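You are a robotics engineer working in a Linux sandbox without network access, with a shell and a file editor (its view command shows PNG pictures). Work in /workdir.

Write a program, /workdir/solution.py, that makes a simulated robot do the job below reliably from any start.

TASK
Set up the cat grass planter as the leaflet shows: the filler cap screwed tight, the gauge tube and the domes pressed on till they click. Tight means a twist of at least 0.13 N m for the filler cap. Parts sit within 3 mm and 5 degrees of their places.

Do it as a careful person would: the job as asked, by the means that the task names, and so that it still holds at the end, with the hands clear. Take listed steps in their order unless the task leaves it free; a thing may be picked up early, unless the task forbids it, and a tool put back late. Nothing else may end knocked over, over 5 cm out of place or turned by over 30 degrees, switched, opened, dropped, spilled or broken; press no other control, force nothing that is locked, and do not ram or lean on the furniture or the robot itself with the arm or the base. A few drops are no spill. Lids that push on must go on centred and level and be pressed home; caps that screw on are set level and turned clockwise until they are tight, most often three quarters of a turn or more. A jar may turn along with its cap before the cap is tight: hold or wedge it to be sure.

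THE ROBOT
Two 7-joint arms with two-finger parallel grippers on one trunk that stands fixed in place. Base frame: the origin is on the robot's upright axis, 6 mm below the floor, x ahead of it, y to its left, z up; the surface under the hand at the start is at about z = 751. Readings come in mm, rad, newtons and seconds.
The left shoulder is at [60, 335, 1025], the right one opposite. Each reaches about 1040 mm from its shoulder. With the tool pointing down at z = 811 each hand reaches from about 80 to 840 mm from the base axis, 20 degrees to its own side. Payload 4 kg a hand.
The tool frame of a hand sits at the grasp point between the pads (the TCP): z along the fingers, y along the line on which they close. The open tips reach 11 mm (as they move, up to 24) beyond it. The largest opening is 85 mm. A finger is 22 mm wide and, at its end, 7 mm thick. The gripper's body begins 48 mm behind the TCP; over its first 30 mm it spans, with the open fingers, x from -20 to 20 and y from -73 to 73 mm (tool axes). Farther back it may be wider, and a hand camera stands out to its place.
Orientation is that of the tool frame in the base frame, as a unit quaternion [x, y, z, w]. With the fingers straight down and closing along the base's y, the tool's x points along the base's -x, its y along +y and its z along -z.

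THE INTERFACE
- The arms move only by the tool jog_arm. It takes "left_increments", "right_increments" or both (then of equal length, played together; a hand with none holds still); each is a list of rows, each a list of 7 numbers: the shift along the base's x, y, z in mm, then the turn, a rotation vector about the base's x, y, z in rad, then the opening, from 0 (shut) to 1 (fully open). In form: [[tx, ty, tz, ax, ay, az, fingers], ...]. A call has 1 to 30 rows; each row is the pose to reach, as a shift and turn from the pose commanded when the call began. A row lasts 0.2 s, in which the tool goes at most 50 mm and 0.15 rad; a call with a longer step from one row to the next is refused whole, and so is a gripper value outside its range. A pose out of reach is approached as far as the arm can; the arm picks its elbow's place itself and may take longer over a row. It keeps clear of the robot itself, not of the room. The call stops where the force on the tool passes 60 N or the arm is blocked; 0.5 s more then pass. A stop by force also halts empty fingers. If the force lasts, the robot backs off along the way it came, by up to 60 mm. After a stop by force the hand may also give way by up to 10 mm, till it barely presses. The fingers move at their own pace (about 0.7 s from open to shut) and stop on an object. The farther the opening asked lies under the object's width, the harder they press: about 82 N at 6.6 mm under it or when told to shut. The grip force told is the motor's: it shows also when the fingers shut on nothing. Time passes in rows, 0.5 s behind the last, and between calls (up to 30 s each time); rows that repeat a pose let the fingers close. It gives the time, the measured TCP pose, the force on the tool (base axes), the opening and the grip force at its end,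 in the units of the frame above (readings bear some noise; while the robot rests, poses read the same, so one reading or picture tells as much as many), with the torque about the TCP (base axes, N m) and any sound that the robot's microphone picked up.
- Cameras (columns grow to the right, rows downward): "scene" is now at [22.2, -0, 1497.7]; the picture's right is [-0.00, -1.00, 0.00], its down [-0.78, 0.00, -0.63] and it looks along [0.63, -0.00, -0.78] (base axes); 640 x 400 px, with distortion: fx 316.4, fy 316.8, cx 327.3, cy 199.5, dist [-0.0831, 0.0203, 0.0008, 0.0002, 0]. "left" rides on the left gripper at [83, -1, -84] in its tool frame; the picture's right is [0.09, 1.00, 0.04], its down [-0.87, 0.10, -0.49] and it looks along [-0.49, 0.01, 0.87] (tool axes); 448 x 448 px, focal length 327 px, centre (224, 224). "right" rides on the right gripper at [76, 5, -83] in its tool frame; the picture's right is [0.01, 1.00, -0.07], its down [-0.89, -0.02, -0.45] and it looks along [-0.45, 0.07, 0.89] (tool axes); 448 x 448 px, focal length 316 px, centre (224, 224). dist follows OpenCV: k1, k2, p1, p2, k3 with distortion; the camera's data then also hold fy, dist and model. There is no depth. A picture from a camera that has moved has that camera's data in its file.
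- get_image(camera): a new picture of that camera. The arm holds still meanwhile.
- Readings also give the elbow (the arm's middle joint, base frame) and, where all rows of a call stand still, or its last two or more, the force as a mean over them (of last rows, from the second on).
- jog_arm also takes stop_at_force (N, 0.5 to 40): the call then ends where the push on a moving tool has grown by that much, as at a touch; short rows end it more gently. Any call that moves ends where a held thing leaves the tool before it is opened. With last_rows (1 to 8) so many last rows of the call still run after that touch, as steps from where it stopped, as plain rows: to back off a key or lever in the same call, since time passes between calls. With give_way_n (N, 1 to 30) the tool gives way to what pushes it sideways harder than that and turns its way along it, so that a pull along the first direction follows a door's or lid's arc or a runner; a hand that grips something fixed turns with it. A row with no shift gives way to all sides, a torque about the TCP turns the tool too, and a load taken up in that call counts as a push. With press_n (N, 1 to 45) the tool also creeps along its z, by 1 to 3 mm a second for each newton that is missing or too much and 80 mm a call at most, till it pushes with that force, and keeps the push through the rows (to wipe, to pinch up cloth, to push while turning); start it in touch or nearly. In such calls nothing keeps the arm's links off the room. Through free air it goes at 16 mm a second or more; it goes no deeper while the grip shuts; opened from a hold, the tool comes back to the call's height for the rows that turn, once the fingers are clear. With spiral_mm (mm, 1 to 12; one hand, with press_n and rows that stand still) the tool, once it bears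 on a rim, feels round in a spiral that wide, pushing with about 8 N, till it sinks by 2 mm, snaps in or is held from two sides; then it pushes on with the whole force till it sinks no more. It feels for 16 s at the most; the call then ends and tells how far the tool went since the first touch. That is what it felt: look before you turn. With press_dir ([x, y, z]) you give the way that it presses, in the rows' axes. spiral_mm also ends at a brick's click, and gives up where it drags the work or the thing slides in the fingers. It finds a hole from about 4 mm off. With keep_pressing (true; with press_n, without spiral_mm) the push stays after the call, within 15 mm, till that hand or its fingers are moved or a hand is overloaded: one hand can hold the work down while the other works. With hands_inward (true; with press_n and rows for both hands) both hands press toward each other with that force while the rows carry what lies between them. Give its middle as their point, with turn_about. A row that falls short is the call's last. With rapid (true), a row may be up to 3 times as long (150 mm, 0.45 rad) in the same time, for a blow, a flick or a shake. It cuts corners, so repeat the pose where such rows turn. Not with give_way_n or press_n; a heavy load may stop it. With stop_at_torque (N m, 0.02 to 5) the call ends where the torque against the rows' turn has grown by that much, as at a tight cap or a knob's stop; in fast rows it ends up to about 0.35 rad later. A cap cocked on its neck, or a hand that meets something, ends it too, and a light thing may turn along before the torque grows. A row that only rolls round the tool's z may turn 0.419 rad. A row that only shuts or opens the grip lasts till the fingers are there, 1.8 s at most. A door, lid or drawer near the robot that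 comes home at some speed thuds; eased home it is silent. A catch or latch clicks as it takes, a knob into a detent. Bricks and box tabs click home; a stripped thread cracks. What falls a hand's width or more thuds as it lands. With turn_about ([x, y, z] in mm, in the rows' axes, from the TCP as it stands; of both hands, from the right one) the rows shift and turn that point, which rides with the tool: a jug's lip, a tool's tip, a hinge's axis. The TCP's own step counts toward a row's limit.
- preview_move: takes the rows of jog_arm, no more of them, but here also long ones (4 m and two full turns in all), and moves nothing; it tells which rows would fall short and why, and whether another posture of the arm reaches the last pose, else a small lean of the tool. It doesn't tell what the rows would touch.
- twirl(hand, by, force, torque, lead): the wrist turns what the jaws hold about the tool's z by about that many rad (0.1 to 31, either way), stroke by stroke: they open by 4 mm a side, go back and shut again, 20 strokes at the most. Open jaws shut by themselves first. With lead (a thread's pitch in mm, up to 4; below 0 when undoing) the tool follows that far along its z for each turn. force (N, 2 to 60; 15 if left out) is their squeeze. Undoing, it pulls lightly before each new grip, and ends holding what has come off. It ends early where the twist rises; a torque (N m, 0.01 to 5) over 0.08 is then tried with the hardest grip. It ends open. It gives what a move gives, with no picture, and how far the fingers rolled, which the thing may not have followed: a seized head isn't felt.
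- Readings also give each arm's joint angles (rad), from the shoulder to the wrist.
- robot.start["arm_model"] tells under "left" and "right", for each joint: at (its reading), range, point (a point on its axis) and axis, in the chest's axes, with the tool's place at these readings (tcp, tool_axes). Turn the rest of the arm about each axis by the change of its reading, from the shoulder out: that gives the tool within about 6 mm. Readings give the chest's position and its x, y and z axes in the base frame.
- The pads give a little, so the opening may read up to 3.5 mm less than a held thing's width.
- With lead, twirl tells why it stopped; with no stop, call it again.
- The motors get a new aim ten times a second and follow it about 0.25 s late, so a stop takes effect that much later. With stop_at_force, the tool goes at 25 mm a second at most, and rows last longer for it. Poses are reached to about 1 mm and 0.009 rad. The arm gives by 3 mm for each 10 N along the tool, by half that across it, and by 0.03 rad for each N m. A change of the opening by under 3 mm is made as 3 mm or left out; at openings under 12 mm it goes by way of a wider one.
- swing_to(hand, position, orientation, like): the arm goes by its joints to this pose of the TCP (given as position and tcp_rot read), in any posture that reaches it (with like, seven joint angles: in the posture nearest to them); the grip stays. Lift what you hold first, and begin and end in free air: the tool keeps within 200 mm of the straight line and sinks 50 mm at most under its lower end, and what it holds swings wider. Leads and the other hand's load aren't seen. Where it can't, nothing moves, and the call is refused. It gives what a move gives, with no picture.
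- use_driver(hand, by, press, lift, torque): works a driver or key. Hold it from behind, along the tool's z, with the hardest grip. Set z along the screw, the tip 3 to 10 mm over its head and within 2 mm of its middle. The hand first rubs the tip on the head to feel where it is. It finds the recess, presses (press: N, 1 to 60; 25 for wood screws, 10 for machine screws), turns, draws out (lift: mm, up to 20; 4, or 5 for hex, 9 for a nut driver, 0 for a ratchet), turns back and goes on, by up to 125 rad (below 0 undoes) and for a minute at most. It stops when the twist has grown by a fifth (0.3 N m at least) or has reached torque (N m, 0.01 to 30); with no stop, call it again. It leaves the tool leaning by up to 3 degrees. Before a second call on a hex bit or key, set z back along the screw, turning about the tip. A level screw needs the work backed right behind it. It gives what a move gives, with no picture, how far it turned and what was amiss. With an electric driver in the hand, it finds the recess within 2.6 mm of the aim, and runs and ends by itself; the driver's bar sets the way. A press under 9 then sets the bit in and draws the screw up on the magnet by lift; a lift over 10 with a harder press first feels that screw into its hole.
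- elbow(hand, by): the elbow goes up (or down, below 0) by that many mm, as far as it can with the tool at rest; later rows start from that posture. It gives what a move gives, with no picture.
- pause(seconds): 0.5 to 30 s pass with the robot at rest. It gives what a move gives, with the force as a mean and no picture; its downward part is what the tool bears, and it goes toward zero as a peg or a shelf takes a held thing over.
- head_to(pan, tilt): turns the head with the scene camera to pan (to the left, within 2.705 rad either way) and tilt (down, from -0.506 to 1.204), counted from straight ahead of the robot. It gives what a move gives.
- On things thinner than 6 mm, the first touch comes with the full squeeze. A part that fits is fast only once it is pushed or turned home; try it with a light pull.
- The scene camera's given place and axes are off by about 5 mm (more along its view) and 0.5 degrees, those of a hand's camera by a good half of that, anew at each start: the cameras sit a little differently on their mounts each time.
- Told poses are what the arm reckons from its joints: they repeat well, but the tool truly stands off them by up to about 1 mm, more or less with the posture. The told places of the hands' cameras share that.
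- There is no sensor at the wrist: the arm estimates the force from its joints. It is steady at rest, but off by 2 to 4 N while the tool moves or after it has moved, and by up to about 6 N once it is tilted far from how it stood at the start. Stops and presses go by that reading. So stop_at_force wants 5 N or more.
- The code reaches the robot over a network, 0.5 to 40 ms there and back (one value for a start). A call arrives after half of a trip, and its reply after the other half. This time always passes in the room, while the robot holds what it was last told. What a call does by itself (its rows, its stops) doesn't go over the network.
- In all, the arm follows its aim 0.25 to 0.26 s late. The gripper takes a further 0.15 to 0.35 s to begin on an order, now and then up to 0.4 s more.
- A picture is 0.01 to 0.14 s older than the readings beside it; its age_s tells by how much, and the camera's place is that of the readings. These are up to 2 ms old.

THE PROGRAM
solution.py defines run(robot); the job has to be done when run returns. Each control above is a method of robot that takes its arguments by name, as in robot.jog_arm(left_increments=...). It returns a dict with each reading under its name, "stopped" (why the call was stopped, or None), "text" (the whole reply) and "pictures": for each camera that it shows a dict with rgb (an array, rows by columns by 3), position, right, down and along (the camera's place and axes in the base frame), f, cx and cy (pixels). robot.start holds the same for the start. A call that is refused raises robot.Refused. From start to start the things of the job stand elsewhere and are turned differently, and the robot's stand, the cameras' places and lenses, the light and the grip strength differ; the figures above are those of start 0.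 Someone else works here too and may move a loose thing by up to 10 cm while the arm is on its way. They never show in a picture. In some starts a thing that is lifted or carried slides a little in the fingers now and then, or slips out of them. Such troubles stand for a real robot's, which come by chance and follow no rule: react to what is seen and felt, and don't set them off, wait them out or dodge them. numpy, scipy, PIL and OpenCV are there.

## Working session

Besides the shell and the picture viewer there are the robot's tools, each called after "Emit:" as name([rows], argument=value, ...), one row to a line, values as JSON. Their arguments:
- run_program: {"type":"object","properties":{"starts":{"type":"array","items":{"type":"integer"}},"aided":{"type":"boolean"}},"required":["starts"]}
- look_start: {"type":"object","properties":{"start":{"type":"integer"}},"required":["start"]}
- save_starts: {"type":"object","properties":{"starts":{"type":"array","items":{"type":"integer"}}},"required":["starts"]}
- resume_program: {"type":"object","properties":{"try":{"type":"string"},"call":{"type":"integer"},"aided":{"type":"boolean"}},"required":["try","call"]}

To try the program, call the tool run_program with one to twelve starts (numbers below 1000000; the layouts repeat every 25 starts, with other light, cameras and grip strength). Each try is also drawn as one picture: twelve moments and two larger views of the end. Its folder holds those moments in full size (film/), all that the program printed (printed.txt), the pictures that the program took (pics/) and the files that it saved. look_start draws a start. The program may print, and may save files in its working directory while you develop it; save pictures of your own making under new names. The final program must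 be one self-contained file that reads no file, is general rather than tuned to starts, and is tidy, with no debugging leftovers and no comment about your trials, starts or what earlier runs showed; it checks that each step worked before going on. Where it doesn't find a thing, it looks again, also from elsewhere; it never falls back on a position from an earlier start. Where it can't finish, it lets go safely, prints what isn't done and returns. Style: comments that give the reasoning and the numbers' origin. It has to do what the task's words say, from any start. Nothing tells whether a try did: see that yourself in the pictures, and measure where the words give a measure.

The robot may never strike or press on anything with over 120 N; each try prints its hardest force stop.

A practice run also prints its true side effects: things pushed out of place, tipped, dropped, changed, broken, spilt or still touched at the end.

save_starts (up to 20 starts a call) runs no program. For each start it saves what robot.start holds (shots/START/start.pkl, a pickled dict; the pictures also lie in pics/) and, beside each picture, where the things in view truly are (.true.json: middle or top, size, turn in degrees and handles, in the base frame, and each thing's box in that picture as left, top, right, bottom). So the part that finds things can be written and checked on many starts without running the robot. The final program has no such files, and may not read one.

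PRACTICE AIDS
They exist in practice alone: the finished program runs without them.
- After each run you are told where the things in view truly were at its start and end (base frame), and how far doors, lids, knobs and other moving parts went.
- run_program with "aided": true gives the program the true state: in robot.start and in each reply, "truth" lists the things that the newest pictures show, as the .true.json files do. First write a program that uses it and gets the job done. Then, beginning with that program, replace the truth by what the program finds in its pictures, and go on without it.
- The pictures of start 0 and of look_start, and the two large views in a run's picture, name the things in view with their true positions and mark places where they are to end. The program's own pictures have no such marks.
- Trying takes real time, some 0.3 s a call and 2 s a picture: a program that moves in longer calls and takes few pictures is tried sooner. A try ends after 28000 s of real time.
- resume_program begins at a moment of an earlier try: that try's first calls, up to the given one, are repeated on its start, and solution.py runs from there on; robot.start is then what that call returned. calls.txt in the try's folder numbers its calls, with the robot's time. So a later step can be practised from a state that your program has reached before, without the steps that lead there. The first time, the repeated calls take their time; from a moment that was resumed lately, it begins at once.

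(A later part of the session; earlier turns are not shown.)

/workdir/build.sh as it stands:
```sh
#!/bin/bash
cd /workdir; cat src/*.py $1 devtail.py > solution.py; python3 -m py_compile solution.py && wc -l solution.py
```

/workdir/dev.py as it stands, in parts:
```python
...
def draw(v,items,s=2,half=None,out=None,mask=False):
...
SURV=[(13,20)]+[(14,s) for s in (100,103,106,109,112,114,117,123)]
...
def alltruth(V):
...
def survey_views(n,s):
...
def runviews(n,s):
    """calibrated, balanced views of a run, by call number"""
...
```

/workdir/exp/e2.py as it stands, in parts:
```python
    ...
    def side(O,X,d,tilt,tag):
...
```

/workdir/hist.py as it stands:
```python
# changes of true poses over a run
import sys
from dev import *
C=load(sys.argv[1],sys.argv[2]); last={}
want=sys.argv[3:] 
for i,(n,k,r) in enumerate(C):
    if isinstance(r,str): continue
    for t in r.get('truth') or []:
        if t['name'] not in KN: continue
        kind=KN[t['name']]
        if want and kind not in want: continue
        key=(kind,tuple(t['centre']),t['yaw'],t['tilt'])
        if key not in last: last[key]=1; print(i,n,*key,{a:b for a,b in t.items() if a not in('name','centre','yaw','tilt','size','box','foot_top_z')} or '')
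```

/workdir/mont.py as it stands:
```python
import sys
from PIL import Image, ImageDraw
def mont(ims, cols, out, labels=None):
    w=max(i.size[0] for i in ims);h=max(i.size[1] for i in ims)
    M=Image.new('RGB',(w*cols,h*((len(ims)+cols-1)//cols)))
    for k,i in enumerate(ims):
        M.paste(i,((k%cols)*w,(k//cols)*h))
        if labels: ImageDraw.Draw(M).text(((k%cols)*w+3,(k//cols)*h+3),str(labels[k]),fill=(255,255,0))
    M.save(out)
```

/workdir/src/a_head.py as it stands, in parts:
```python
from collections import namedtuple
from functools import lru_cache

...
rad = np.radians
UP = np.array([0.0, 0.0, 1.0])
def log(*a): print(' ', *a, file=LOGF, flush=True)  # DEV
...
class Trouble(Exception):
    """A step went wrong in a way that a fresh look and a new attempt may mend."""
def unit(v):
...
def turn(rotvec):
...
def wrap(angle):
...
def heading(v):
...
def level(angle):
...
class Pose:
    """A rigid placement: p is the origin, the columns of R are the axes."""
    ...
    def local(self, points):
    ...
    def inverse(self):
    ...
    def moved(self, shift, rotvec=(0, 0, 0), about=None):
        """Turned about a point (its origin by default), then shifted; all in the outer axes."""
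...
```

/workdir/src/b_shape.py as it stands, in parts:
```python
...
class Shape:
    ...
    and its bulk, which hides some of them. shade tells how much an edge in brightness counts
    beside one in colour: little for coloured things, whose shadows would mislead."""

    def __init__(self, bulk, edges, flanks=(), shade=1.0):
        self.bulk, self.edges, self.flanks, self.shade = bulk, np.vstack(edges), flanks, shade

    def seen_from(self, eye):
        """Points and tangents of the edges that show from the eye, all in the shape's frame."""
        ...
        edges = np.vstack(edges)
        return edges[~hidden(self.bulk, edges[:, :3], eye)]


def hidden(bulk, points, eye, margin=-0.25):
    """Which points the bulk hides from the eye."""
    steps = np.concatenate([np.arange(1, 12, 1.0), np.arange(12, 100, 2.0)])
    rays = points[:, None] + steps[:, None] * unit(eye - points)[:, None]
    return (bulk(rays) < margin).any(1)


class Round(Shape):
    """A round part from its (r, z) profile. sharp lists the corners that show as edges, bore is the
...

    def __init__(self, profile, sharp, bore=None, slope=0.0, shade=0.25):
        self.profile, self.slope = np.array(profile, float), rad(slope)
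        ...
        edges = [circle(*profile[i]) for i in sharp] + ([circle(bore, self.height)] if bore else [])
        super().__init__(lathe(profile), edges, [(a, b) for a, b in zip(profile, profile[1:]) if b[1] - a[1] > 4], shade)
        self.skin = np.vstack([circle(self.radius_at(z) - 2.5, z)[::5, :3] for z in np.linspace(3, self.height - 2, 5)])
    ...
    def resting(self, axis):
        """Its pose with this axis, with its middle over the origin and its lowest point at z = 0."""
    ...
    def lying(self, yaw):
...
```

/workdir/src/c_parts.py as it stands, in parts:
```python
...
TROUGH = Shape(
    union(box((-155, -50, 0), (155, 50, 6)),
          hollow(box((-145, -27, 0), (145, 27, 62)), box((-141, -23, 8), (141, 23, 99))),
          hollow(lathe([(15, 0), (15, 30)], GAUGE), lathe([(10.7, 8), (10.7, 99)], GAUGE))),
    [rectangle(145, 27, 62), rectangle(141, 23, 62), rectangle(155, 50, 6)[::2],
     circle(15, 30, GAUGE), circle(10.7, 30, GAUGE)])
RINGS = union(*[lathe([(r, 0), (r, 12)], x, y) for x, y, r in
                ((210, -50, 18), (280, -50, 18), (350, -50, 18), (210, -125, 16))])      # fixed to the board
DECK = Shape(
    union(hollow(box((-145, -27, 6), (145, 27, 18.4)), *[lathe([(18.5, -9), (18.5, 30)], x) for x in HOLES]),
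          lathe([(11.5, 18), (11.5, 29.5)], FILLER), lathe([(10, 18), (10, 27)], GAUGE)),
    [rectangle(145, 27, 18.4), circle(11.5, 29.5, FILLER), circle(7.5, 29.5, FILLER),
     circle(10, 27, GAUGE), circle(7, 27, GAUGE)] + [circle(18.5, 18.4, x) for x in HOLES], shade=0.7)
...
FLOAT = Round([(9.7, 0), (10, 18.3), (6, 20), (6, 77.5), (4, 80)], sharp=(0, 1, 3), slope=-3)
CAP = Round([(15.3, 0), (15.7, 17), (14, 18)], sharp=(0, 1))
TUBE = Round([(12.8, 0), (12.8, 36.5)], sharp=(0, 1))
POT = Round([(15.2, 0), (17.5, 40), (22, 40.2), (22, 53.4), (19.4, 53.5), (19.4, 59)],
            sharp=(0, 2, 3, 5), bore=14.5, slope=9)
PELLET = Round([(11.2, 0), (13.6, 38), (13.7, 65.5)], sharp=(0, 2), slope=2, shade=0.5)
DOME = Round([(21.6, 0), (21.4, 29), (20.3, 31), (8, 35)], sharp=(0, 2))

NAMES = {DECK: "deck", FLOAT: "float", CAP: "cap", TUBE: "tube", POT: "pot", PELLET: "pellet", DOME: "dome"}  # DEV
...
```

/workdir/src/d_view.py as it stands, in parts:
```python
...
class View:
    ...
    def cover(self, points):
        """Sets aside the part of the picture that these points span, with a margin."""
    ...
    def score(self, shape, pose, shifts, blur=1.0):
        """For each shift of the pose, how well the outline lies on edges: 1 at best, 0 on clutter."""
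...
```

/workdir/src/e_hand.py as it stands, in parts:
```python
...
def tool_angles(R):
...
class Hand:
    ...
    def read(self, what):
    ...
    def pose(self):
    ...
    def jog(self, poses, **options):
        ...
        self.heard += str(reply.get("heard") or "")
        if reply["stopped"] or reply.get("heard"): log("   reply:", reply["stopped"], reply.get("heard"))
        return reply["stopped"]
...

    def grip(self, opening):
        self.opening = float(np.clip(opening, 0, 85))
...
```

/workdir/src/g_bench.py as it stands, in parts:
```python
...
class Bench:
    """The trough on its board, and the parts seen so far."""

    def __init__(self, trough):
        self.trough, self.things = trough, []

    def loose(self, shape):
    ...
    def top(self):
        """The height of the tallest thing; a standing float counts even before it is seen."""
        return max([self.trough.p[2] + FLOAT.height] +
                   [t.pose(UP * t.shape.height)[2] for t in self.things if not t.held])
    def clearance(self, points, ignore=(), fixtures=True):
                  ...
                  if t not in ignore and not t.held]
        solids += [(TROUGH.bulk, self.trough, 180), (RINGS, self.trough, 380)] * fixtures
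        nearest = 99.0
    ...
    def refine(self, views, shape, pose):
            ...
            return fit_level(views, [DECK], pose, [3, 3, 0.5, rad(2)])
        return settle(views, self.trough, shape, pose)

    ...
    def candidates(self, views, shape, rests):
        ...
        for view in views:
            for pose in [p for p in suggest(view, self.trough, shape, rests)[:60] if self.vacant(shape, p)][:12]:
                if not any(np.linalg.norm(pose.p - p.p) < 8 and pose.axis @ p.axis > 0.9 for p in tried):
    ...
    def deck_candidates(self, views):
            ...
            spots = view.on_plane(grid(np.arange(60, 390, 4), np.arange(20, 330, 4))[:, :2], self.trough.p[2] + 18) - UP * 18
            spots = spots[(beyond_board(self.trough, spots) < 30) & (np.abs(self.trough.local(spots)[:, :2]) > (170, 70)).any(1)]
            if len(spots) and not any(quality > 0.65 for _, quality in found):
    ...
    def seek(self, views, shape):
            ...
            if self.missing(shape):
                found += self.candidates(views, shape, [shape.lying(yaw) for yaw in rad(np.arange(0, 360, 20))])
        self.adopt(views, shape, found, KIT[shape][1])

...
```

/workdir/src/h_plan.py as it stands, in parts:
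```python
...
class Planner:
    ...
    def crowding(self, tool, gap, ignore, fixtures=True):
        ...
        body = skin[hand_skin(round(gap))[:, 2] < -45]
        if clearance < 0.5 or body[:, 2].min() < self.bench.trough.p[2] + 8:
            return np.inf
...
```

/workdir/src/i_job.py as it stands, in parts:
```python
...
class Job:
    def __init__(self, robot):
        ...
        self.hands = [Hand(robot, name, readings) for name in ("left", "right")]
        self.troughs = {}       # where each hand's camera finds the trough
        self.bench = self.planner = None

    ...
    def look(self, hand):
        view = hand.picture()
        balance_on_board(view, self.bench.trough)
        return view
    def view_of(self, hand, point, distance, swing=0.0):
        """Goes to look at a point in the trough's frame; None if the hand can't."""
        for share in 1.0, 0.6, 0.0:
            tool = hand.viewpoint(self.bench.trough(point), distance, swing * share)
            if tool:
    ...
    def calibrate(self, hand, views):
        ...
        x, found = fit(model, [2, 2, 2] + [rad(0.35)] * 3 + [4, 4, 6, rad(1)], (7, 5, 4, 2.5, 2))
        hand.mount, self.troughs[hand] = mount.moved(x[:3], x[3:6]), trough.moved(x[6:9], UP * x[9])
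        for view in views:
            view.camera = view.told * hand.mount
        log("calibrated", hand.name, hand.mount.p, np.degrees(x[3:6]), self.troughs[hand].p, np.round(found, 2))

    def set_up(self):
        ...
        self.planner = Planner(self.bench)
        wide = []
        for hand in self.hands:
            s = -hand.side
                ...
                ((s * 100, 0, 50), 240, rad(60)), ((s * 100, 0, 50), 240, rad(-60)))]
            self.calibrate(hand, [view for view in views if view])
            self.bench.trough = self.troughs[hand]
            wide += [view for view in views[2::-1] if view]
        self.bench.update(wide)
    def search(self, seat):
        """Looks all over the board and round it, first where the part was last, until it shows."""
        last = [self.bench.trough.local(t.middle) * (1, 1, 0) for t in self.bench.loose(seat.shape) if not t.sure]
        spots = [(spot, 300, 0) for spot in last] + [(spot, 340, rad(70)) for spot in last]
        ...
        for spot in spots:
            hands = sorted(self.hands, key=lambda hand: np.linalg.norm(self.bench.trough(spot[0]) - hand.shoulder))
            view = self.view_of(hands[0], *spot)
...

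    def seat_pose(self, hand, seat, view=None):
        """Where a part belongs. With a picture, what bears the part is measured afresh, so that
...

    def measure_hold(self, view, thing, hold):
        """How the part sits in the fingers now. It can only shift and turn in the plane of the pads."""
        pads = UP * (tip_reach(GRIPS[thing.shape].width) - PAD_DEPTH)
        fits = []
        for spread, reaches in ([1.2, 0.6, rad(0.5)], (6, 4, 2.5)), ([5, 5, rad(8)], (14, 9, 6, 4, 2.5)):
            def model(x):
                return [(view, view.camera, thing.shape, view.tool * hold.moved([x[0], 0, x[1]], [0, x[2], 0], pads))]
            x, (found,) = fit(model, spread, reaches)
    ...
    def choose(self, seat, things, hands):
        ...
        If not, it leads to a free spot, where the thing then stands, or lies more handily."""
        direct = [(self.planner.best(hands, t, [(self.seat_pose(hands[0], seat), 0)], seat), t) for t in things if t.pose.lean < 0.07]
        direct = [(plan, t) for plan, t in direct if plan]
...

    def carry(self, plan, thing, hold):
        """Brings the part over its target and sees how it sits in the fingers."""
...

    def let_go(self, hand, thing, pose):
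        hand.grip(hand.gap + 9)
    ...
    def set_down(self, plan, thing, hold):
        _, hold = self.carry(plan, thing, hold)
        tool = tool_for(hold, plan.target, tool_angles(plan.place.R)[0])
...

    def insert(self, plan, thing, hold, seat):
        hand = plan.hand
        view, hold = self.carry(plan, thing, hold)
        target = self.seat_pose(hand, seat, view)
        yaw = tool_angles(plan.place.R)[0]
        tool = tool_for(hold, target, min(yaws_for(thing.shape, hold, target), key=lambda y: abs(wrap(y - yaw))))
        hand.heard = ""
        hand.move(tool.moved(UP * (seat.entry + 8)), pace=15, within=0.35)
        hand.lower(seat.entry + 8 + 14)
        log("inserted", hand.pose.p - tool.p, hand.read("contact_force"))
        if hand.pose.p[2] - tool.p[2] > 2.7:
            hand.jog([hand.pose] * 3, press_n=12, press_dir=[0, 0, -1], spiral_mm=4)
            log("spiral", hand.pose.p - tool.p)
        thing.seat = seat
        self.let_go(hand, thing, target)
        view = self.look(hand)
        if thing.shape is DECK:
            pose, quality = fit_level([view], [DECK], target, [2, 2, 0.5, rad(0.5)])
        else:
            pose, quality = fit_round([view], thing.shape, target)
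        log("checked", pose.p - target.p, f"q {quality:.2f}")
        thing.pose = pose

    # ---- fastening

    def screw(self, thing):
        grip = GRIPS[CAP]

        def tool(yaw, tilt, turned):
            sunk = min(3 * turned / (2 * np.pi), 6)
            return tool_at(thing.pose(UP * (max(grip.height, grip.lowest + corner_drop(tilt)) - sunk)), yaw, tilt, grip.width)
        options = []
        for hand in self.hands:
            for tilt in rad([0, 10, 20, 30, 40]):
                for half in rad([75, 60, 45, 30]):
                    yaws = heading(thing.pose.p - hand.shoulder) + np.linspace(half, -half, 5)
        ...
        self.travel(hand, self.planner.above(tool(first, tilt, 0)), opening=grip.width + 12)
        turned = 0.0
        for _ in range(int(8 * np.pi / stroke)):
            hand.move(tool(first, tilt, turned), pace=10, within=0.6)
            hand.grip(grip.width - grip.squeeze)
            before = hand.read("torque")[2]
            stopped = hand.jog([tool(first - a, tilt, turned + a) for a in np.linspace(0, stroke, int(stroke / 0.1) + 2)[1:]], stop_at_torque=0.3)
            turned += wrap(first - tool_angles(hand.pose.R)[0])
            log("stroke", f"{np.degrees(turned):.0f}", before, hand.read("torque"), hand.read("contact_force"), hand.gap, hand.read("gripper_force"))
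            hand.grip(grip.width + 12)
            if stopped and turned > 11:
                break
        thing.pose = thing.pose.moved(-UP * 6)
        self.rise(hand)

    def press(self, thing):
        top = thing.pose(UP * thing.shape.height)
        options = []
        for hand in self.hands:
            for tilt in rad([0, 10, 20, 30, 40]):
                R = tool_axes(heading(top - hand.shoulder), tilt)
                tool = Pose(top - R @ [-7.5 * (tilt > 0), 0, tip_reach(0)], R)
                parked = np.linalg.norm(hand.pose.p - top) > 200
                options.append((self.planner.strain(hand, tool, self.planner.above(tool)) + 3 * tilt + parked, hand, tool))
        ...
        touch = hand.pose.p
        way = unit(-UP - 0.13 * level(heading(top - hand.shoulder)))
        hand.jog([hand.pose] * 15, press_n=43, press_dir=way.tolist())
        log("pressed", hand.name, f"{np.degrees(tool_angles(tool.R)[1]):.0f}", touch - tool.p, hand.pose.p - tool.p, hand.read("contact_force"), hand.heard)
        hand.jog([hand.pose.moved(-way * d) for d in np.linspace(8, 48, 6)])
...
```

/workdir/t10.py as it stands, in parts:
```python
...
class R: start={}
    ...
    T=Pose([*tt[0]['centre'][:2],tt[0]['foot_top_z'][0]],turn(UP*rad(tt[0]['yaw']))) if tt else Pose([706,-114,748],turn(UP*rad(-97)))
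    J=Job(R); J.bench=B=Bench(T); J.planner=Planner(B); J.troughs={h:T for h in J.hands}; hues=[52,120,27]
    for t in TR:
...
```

```bash
cd /workdir && cat > exp/c1.py <<'E'


def run(robot):
    job = Job(robot); hand = job.hands[0]
    def show(tag):
        t = {t['name']: t for t in hand.readings['truth']}
        print(tag, f"{np.degrees(tool_angles(hand.pose.R)[0]):.1f}", hand.pose.p, hand.read('torque')[2], hand.read('contact_force'), hand.gap, hand.read('gripper_force'), t['filler cap']['yaw'], t['grass trough']['yaw'], t['grass trough']['centre'][:2], hand.readings['clock'])
    hand.grip(31.5 - 5.5); show('start')
    p = hand.pose
    hand.jog([p.moved(0, UP * a) for a in np.arange(0.1, 0.7, 0.1)]); show('back')
    p = hand.pose
    hand.jog([p] * 6, press_n=15, press_dir=[-0.13, 0, -1]); show('press')
    p = hand.pose
    hand.jog([p.moved(0, -UP * a) for a in np.arange(0.05, 1.3, 0.05)], stop_at_torque=0.55); show('turn')
    hand.jog([hand.pose] * 4); show('rest')
    p = hand.pose
    hand.jog([p] * 6 + [p.moved(0, -UP * a) for a in np.arange(0.015, 0.2, 0.015)], stop_at_torque=0.55, press_n=15, press_dir=[-0.13, 0, -1]); show('again')
    hand.jog([hand.pose] * 4); show('rest')
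    hand.jog([hand.pose] * 6, press_n=15, press_dir=[-0.13, 0, -1]); show('press')
    for k in range(6):
        hand.jog([hand.pose.moved(0, -UP * 0.015)] * 4); show(k)
E
./build.sh exp/c1.py
```

```text
1357 solution.py
```

Emit:
resume_program(try="015_start12", call=111, aided=true)

```text
start 12: the program ran to its end; ended at 242 s after 14 calls; force stops 0; side effects: kit planter cap is still touched; picture: runs/017_start12/film.png
truly, at the start (base frame, mm): level float middle [587.0, -55.0, 791.0], turned -144.0 degrees; bamboo deck middle [559.0, 234.0, 766.0], turned -67.0 degrees; seed pot middle [514.0, 599.0, 780.0], turned -122.0 degrees; seeded peat pellet middle [708.0, 66.0, 784.0], turned 31.0 degrees; seed pot middle [627.0, 673.0, 780.0], turned -44.0 degrees; seeded peat pellet middle [767.0, -60.0, 784.0], turned 103.0 degrees; seed pot middle [545.0, 478.0, 780.0], turned -67.0 degrees; seeded peat pellet middle [739.0, -90.0, 784.0], turned 132.0 degrees; filler cap middle [563.0, 576.0, 760.0], turned 25.0 degrees; gauge tube middle [618.0, -31.0, 769.0], turned -42.0 degrees; sprouting dome middle [657.0, 550.0, 768.0], turned -143.0 degrees; sprouting dome middle [433.0, 649.0, 768.0], turned 147.0 degrees; sprouting dome middle [625.0, -90.0, 768.0], turned -124.0 degrees; grass trough middle [672.0, 290.0, 782.0], turned -76.0 degrees; planter work board middle [672.0, 290.0, 753.0], turned -76.0 degrees
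truly, at the end (base frame, mm): bamboo deck middle [672.0, 291.0, 821.0], turned -76.0 degrees; seed pot middle [514.0, 599.0, 780.0], turned -122.0 degrees; seeded peat pellet middle [708.0, 66.0, 784.0], turned 31.0 degrees; seed pot middle [627.0, 673.0, 780.0], turned -44.0 degrees; seeded peat pellet middle [767.0, -60.0, 784.0], turned 103.0 degrees; seed pot middle [545.0, 478.0, 780.0], turned -67.0 degrees; seeded peat pellet middle [739.0, -90.0, 784.0], turned 132.0 degrees; filler cap middle [645.0, 405.0, 834.0], turned 54.0 degrees; gauge tube middle [618.0, -31.0, 769.0], turned -42.0 degrees; sprouting dome middle [657.0, 550.0, 768.0], turned -143.0 degrees; sprouting dome middle [433.0, 649.0, 768.0], turned 147.0 degrees; sprouting dome middle [625.0, -90.0, 768.0], turned -124.0 degrees; grass trough middle [673.0, 291.0, 782.0], turned -76.0 degrees; planter work board middle [672.0, 290.0, 753.0], turned -76.0 degrees; planter leaflet middle [972.0, 355.0, 875.0], turned -81.0 degrees
start -21.7 [643.4 404.5 852.4] -0.13 [-0.2  0.3  0.7] 31.8 20.0 72.0 -76.0 [672.0, 291.0] 218.1
back 12.6 [643.4 404.9 852.7] -0.06 [ 1.   0.  -0.6] 31.8 19.8 106.0 -76.0 [672.0, 291.0] 219.8
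press 12.5 [643.9 405.  852.5] -0.01 [-2.4 -0.9 16.4] 31.8 20.3 106.0 -76.0 [672.0, 291.0] 221.5
turn -49.0 [644.7 404.  851.4] 0.04 [-0.7  0.1  0.1] 31.1 18.1 55.0 -76.0 [672.0, 291.0] 227.0
rest -48.9 [644.7 404.  851.4] 0.03 [ 0.5  0.4 -0.6] 31.1 18.1 55.0 -76.0 [672.0, 291.0] 228.3
again -50.9 [644.6 404.  851.3] 0.15 [ 2.1 -0.9  0.1] 31.4 17.9 54.0 -76.0 [672.0, 291.0] 231.2
rest -50.9 [644.6 404.  851.3] 0.13 [ 1.9 -0.6  0.2] 31.4 18.7 54.0 -76.0 [672.0, 291.0] 232.5
press -50.9 [644.6 404.  851.3] 0.15 [-0.8 -1.2 15.9] 31.4 18.5 54.0 -76.0 [672.0, 291.0] 234.2
0 -51.1 [644.7 404.  851.3] 0.58 [-0.9 -1.5 15.9] 31.4 18.6 54.0 -76.0 [672.0, 291.0] 235.5
1 -51.4 [644.7 404.1 851.2] 0.65 [-0.6 -1.6 15.5] 31.4 18.8 54.0 -76.0 [672.0, 291.0] 236.8
2 -52.4 [644.9 403.9 851.2] 0.51 [-0.1 -1.  14.9] 31.4 18.4 54.0 -76.0 [672.0, 291.0] 238.1
3 -53.6 [645.1 403.7 851.1] 0.5 [-2.1 -1.  14.5] 31.4 18.8 54.0 -76.0 [673.0, 291.0] 239.4
4 -54.1 [645.1 403.7 851. ] 0.63 [-1.7 -0.9 15.3] 31.4 19.2 54.0 -76.0 [673.0, 291.0] 240.7
5 -55.2 [645.4 403.4 850.8] 0.51 [-2.7 -0.9 15. ] 31.4 19.3 54.0 -76.0 [673.0, 291.0] 242.0
```

```bash
cd /workdir
python3 - <<'E'
p='src/b_shape.py'; s=open(p).read()
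s=s.replace('''    beside one in colour: little for coloured things, whose shadows would mislead."""

    def __init__(self, bulk, edges, flanks=(), shade=1.0):
        self.bulk, self.edges, self.flanks, self.shade = bulk, np.vstack(edges), flanks, shade
''','''    beside one in colour: little for coloured things, whose shadows would mislead.
    Of a clear thing, only the edges on its silhouette show."""

    def __init__(self, bulk, edges, flanks=(), shade=1.0, clear=False):
        self.bulk, self.edges, self.flanks, self.shade, self.clear = bulk, np.vstack(edges), flanks, shade, clear
''')
s=s.replace('''        return edges[~hidden(self.bulk, edges[:, :3], eye)]


def hidden(bulk, points, eye, margin=-0.25):
    """Which points the bulk hides from the eye."""
    steps = np.concatenate([np.arange(1, 12, 1.0), np.arange(12, 100, 2.0)])
    rays = points[:, None] + steps[:, None] * unit(eye - points)[:, None]
    return (bulk(rays) < margin).any(1)
''','''        return edges[~hidden(self.bulk, edges[:, :3], eye, self.clear)]


def hidden(bulk, points, eye, behind_too=False):
    """Which points have the bulk between them and the eye, or else, if asked, behind them."""
    steps = np.concatenate([np.arange(-12 if behind_too else 1, 12, 1.0), np.arange(12, 100, 2.0)])
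    rays = points[:, None] + steps[:, None] * unit(eye - points)[:, None]
    return (bulk(rays) < -0.25).any(1)
''')
s=s.replace("slope=0.0, shade=0.25):","slope=0.0, shade=0.25, clear=False):").replace("if b[1] - a[1] > 4], shade)","if b[1] - a[1] > 4], shade, clear)")
open(p,'w').write(s)
p='src/c_parts.py'; s=open(p).read()
s=s.replace("TUBE = Round([(12.8, 0), (12.8, 36.5)], sharp=(0, 1))","TUBE = Round([(12.8, 0), (12.8, 35), (11, 37)], sharp=(0, 1, 2), clear=True)")
s=s.replace("(8, 35)], sharp=(0, 2))","(8, 35)], sharp=(0, 2, 3), clear=True)")
open(p,'w').write(s)
E
cat t8.py
```

```text
from dev import *
import dev,time,sys
dev.log=lambda *a:0
for n,s in SURV:
    V,T=survey_views(n,s); TR=alltruth(V); t0=time.time()
    W=[V[i] for i in(2,7,0,1,5,6)]
    for v in W: balance_on_board(v,T)
    B=Bench(T); tt=[]
    for sh in KIT: t0=time.time(); B.seek(W,sh); tt.append(round(time.time()-t0,1))
    o=[]
    for th in B.things:
        m=th.middle; t=min(TR,key=lambda t:np.linalg.norm(m-t['centre'])); d=np.linalg.norm(m-t['centre'])
        o.append(f"{NAMES[th.shape]}{'' if t['kind']==NAMES[th.shape] else ' WRONG'} {d:.1f}"+(f" L{np.degrees(th.pose.lean):.0f}/{t['tilt']}" if t['tilt'] or th.pose.lean>.03 else '')+(f" h{th.hue:.0f}" if th.hue else '')+(f" yaw {np.degrees(wrap(heading(th.pose.R[:,0])-rad(t['yaw']))):.1f}" if th.shape is DECK else ''))
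    print(s,len(o),tt,', '.join(o))
```

```bash
cd /workdir && cat > t13.py <<'E'
from dev import *
import dev,time,sys
dev.log=lambda *a:0
for n,s in SURV:
    V,T=survey_views(n,s); TR=alltruth(V)
    W=[V[i] for i in(2,7,0,1,5,6)]
    for v in W: balance_on_board(v,T)
    B=Bench(T)
    for sh in (DECK,POT,CAP,FLOAT,PELLET): B.seek(W,sh)
    o=[]
    for sh in TUBE,DOME:
        f=B.candidates(W,sh,[sh.resting(UP)])+B.candidates(W,sh,[sh.lying(y) for y in rad(np.arange(0,360,20))])
        good={};bad=[];wrong=[]
        for p,q in f:
            m=middle(sh,p); t=min(TR,key=lambda t:np.linalg.norm(m-t['centre'])); d=np.linalg.norm(m-t['centre'])
            if t['kind']==NAMES[sh] and d<12:
                if abs(np.degrees(p.lean)-t['tilt'])<30: k=tuple(t['centre']); good[k]=max(good.get(k,(0,0)),(round(q,2),round(d,1)))
                else: wrong.append(q)
            elif B.vacant(sh,p): bad.append((round(q,2),t['kind'] if d<30 else '-'))
        o+=[NAMES[sh],np.array(list(good.values())).tolist(),'wrongpose %.2f'%max(wrong+[0]),'false %s %s'%max(bad+[(0,'')])]
    print(s,*o,flush=True)
E
time python3 t13.py
```

```text
20 tube [[0.69, 3.1]] wrongpose 0.00 false 0  dome [[0.67, 2.3], [0.58, 0.4], [0.49, 4.4]] wrongpose 0.53 false 0.0 dome
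100 tube [[0.71, 1.4]] wrongpose 0.40 false 0  dome [[0.69, 2.1], [0.73, 3.2], [0.64, 2.0]] wrongpose 0.60 false 0.21 dome
103 tube [[0.63, 2.7]] wrongpose 0.08 false 0.05 tube dome [[0.62, 3.3], [0.69, 0.6], [0.62, 0.8]] wrongpose 0.45 false 0.0 -
106 tube [[0.63, 2.0]] wrongpose 0.36 false 0.27 tube dome [[0.6, 1.3], [0.62, 2.0], [0.64, 2.5]] wrongpose 0.57 false -0.0 -
109 tube [[0.63, 1.0]] wrongpose 0.00 false 0  dome [[0.73, 1.6], [0.63, 2.6], [0.67, 0.8]] wrongpose 0.46 false 0.18 dome
112 tube [[0.63, 1.1]] wrongpose 0.00 false 0.26 tube dome [[0.68, 1.7], [0.69, 1.6], [0.61, 1.7]] wrongpose 0.71 false 0.1 dome
114 tube [[0.74, 1.1]] wrongpose 0.40 false 0.13 tube dome [[0.69, 0.5], [0.71, 0.9], [0.56, 3.1]] wrongpose 0.59 false 0 
117 tube [[0.73, 1.2]] wrongpose 0.35 false 0  dome [[0.65, 0.9], [0.69, 0.7], [0.78, 0.8]] wrongpose 0.61 false 0.18 dome
123 tube [[0.72, 2.1]] wrongpose 0.41 false 0  dome [[0.63, 1.2], [0.79, 1.7], [0.31, 1.3]] wrongpose 0.67 false 0.17 dome
real	0m56.380s
user	0m56.426s
sys	0m0.621s
```

```bash
cd /workdir && cat > t14.py <<'E'
from dev import *
ims=[];lab=[]
for n,s in [(13,20),(14,123),(14,114),(14,117)]:
    V,T=survey_views(n,s); TR=alltruth(V)
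    for t in TR:
        if t['kind']=='dome' and t['tilt']>3:
            c=np.array(t['centre']); p0=Pose(c-UP*17.5)
            W=[v for v in V if in_sight(v,DOME,p0)]
            for v in W: balance_on_board(v,T)
            p,q=settle(W,T,DOME,p0)
            print(s,t,T.local(c),len(W),q,np.degrees(p.lean),middle(DOME,p)-c)
            for v in W[:2]: ims.append(draw(v,[(DOME,p)],5,36)); lab.append(f"{s} {likeness(v,DOME,p):.2f} {v.score(DOME,p,np.zeros((1,3)))[0]:.2f}")
mont(ims,4,'pics/a.png',lab)
E
python3 t14.py
```

```text
20 {'name': 'sprouting dome', 'centre': [597.0, 312.0, 763.0], 'size': [44.0, 44.0, 35.0], 'yaw': -62.0, 'tilt': 15, 'foot_top_z': [740.0, 786.0], 'kind': 'dome'} [-410.21 -164.05   14.79] 1 0.47921636090292136 0.009292488966667201 [ 1.48 -2.83  2.7 ]
123 {'name': 'sprouting dome', 'centre': [657.0, 504.0, 764.0], 'size': [44.0, 44.0, 35.0], 'yaw': 3.0, 'tilt': 12, 'foot_top_z': [742.0, 786.0], 'kind': 'dome'} [-428.92  -16.13   15.02] 2 0.789353312943606 13.828162895104105 [-0.47  0.27 -0.95]
114 {'name': 'sprouting dome', 'centre': [556.0, 390.0, 760.0], 'size': [44.0, 44.0, 35.0], 'yaw': -111.0, 'tilt': 14, 'foot_top_z': [736.0, 784.0], 'kind': 'dome'} [-275.57 -182.92   14.58] 3 0.7099152805343489 16.911666245025742 [0.54 0.39 0.19]
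117 {'name': 'sprouting dome', 'centre': [613.0, -316.0, 764.0], 'size': [44.0, 44.0, 35.0], 'yaw': 139.0, 'tilt': 12, 'foot_top_z': [740.0, 787.0], 'kind': 'dome'} [ 429.75 -128.69   14.03] 2 0.7870425263273589 13.392262657226667 [0.78 0.23 0.07]
```

View /workdir/pics/a.png

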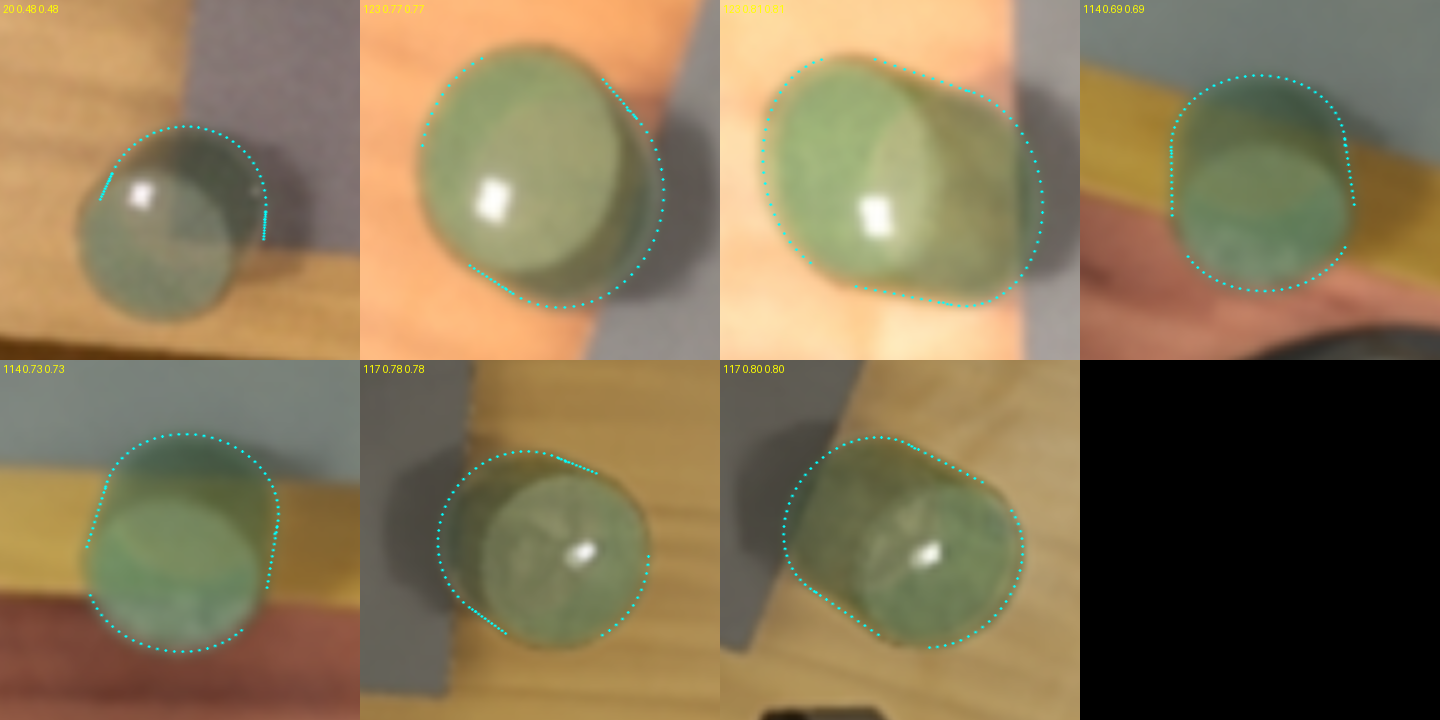

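```bash
cd /workdir && python3 - <<'E'
p='src/c_parts.py'; s=open(p).read()
s=s.replace("DOME = Round([(21.6, 0), (21.4, 29), (20.3, 31), (8, 35)], sharp=(0, 2, 3), clear=True)",
"""DOME = Round([(21.6, 0), (21.4, 29), (20.3, 31), (8, 35)], sharp=(0, 2))
HELD_DOME = Round(DOME.profile, sharp=(0, 1, 2, 3), clear=True)      # the hand shades its top, whose edge then fades""")
open(p,'w').write(s)

p='src/f_find.py'; s=open(p).read()
s=s.replace("trough","board")
open(p,'w').write(s)

p='src/g_bench.py'; s=open(p).read()
s=s.replace('''    """The trough on its board, and the parts seen so far."""

    def __init__(self, trough):
        self.trough, self.things = trough, []
''','''    """The board, the trough, which begins in its middle, and the parts seen so far."""

    def __init__(self, board):
        self.board, self.trough, self.things = board, board, []

    @property
    def base(self):
        """The shape and pose of what shows best of the planter: the deck, once that is on."""
        return next(((DECK, t.pose) for t in self.things if t.shape is DECK and t.seat), (TROUGH, self.trough))

    def base_is_at(self, pose):
        """The trough is loose, and takes along whatever is set into it."""
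        change = pose * self.base[1].inverse()
        change.p[2] = 0
        self.trough = change * self.trough
        for thing in self.things:
            if thing.seat:
                thing.pose = change * thing.pose
''')
s=s.replace("(RINGS, self.trough, 380)","(RINGS, self.board, 380)").replace("settle(views, self.trough,","settle(views, self.board,").replace("suggest(view, self.trough,","suggest(view, self.board,").replace("beyond_board(self.trough,","beyond_board(self.board,").replace("self.trough.p[2]","self.board.p[2]")
s=s.replace('''                found += self.candidates(views, shape, [shape.lying(yaw) for yaw in rad(np.arange(0, 360, 20))])
''','''                # A dome is so round that it passes for lying from any side.
                lying = self.candidates(views, shape, [shape.lying(yaw) for yaw in rad(np.arange(0, 360, 20))])
                found += [(pose, quality - 0.15 * (shape is DOME)) for pose, quality in lying]
''')
open(p,'w').write(s)

p='src/h_plan.py'; s=open(p).read()
s=s.replace("self.bench.trough","self.bench.board")
open(p,'w').write(s)

p='src/i_job.py'; s=open(p).read()
s=s.replace("        self.troughs = {}       # where each hand's camera finds the trough\n","")
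s=s.replace("balance_on_board(view, self.bench.trough)","balance_on_board(view, self.bench.board)")
s=s.replace("""a point in the trough's frame""","""a point in the board's frame""").replace("hand.viewpoint(self.bench.trough(point)","hand.viewpoint(self.bench.board(point)")
s=s.replace("hand.mount, self.troughs[hand] = mount.moved(x[:3], x[3:6]), trough.moved(x[6:9], UP * x[9])","hand.mount, trough = mount.moved(x[:3], x[3:6]), trough.moved(x[6:9], UP * x[9])")
s=s.replace("self.troughs[hand].p, np.round(found, 2))","trough.p, np.round(found, 2))\n        return trough")
s=s.replace("""        wide = []
""","""        wide, found = [], []
""")
s=s.replace("""            self.calibrate(hand, [view for view in views if view])
            self.bench.trough = self.troughs[hand]
""","""            found.append(self.calibrate(hand, [view for view in views if view]))
            self.bench.board = self.bench.trough = Pose(
                np.mean([pose.p for pose in found], 0), turn(UP * heading(sum(pose.R[:, 0] for pose in found))))
""")
s=s.replace("self.bench.trough.local(t.middle)","self.bench.board.local(t.middle)").replace("self.bench.trough(spot[0])","self.bench.board(spot[0])")
a=s.index("    def seat_pose("); b=s.index("    def measure_hold(")
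s=s[:a]+'''    def seat_pose(self, seat):
        base = self.bench.base[1]
        return Pose([*base([seat.x, 0, 0])[:2], self.bench.board.p[2] + seat.z], base.R)

    def measure_base(self, view):
        """Measures the planter's place afresh, which also takes out the arm's own small error in
        this posture. Tells whether it was seen there."""
        shape, base = self.bench.base
        view = copy(view)
        view.covered = view.covered.copy()
        for thing in self.bench.things:
            if thing.held or (thing.seat and thing.shape is not DECK):
                view.cover(thing.pose(thing.shape.edges[:, :3]))
        for spread, reaches in ([1.5, 1.5, 0.4, rad(0.3)], (5, 3, 2)), ([6, 6, 0.4, rad(2)], (16, 10, 6, 3, 2)):
            pose, found = fit_level([view], [shape], base, spread, reaches)
            log("base", pose.p - base.p, f"{np.degrees(wrap(heading(pose.R[:, 0]) - heading(base.R[:, 0]))):.2f} q {found:.2f}")
            if found > 0.55:
                self.bench.base_is_at(pose)
                return True
        return False

'''+s[b:]
s=s.replace("self.seat_pose(hands[0], seat)","self.seat_pose(seat)")
s=s.replace('''        fits = []
        for spread, reaches in ([1.2''','''        shape, fits = HELD_DOME if thing.shape is DOME else thing.shape, []
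        for spread, reaches in ([1.2''').replace("return [(view, view.camera, thing.shape, view.tool * hold","return [(view, view.camera, shape, view.tool * hold")
a=s.index("    def carry("); b=s.index("    def let_go(")
s=s[:a]+'''    def carry(self, hand, thing, hold, place):
        """Brings the part over its place and sees how it sits in the fingers. The deck stops
        short of it, as it would hide the trough."""
        aside = self.bench.trough.R @ [0, -70 * (thing.shape is DECK), 0]
        self.travel(hand, self.planner.above(place, thing, hold).moved(aside), thing, hold)
        view = self.look(hand)
        hold = self.measure_hold(view, thing, hold)
        thing.pose = view.tool * hold
        return view, hold

'''+s[b:]
s=s.replace("_, hold = self.carry(plan, thing, hold)","_, hold = self.carry(plan.hand, thing, hold, plan.place)")
a=s.index("    def insert("); b=s.index("    # ---- fastening")
s=s[:a]+'''    def insert(self, plan, thing, hold, seat):
        hand, yaw = plan.hand, tool_angles(plan.place.R)[0]
        hand.heard = ""
        for attempt in range(3):
            view, hold = self.carry(hand, thing, hold, plan.place)
            self.measure_base(view)
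            target = self.seat_pose(seat)
            tool = tool_for(hold, target, min(yaws_for(thing.shape, hold, target), key=lambda y: abs(wrap(y - yaw))))
            hand.move(tool.moved(UP * (seat.entry + 8)), pace=15, within=0.5)
            hand.lower(seat.entry + 8 + 14)
            log("inserted", hand.pose.p - tool.p, hand.read("contact_force"))
            proud = hand.pose.p[2] - tool.p[2]
            if proud < 2.7:
                break
            if thing.shape is TUBE and 10 < proud < 16:
                # It has met the float, which only its closed end can do.
                hold = hold * Pose(UP * TUBE.height, turn([np.pi, 0, 0]))
                spots = [(TUBE.resting(-UP).moved(spot), cost) for spot, cost in self.planner.free_spots(thing, target([0, -105, 0]))]
                _, target, place = self.planner.placing(hand, thing, hold, tool, spots, None)
                self.set_down(plan._replace(target=target, place=place), thing, hold)
                raise Trouble("it was upside down")
        else:
            hand.jog([hand.pose] * 3, press_n=12, press_dir=[0, 0, -1], spiral_mm=4)
            log("spiral", hand.pose.p - tool.p)
        thing.seat = seat
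        self.let_go(hand, thing, target)
        view = self.look(hand)
        if thing.shape is DECK:
            pose, quality = fit_level([view], [DECK], target, [2, 2, 0.5, rad(0.5)])
        else:
            pose, quality = fit_round([view], thing.shape, target)
        log("checked", pose.p - target.p, f"q {quality:.2f}")
        self.measure_base(view)

'''+s[b:]
a=s.index("        turned = 0.0\n"); b=s.index("        thing.pose = thing.pose.moved(-UP * 6)")
s=s[:a]+'''        turned = 0.0
        for _ in range(int(8 * np.pi / stroke)):
            hand.move(tool(first, tilt, turned), pace=10, within=0.7)
            hand.grip(grip.width - 4.5)
            hand.push(12, 6)
            here, axis = hand.pose, thing.pose.p
            by = min(stroke, max(4 * np.pi + 0.12 - turned, 0.15))
            angles = np.linspace(0, by, min(int(by / 0.05) + 2, 28))[1:]
            stopped = hand.jog([here.moved(-UP * 3 * a / (2 * np.pi), -UP * a, axis) for a in [*angles, by, by, by]], stop_at_torque=0.5)
            twist = [hand.read("torque")[2]]
            if turned + wrap(first - tool_angles(hand.pose.R)[0]) > 4 * np.pi - 0.5:
                hand.push(12, 6)
                for _ in range(3):
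                    hand.jog([hand.pose.moved(0, -UP * 0.015, axis)] * 4)
                    twist.append(hand.read("torque")[2])
            turned += wrap(first - tool_angles(hand.pose.R)[0])
            log("stroke", f"{np.degrees(turned):.0f}", np.array(twist), hand.read("contact_force"), hand.gap, hand.read("gripper_force"), hand.pose.p - here.p)
            hand.push(1, 6)
            hand.grip(grip.width + 12)
            if len(twist) > 1 and min(twist[-2:]) > 0.35 or turned > 4 * np.pi + 1:
                break
'''+s[b:]
s=s.replace('''        way = unit(-UP - 0.13 * level(heading(top - hand.shoulder)))
        hand.jog([hand.pose] * 15, press_n=43, press_dir=way.tolist())
''','''        way = hand.push(43, 15)
''')
open(p,'w').write(s)

p='src/e_hand.py'; s=open(p).read()
s=s.replace('''    def grip(self, opening):''','''    def push(self, force, rows):
        """Bears down with this force, and returns the way of it. The arm gives in such a way that
        a push straight down would drift outward by 0.13 mm for each mm, so it leans inward."""
        way = unit(-UP - 0.13 * level(heading(self.pose.p - self.shoulder)))
        self.jog([self.pose] * rows, press_n=force, press_dir=way.tolist())
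        return way

    def grip(self, opening):''')
s=s.replace('''        if reply["stopped"] or reply.get("heard"): log("   reply:", reply["stopped"], reply.get("heard"))''','''        if (reply["stopped"] and 'changed by as much' not in reply["stopped"]) or reply.get("heard"): log("   reply:", reply["stopped"], reply.get("heard"))  # DEV''')
open(p,'w').write(s)
E
sed -i 's/^from functools import lru_cache/from copy import copy\nfrom functools import lru_cache/' src/a_head.py; sed -i 's/ J.troughs={h:T for h in J.hands};//' t10.py; python3 t10.py 3; ./build.sh
```

```text
3 flo:l20/0.6 dec:l30/2.2 cap:l20/0.5 tub*:r-7/8.2 tub*:r53/2.9 tub:l20/0.4 pot:l20/0.5 pot:l40/1.1 pot:l20/0.6 pel:l20/0.5 pel:r40/1.4 pel:r30/1.6 dom:l10/0.2 dom:l20/0.5 dom:r30/0.9 3
1392 solution.py
```

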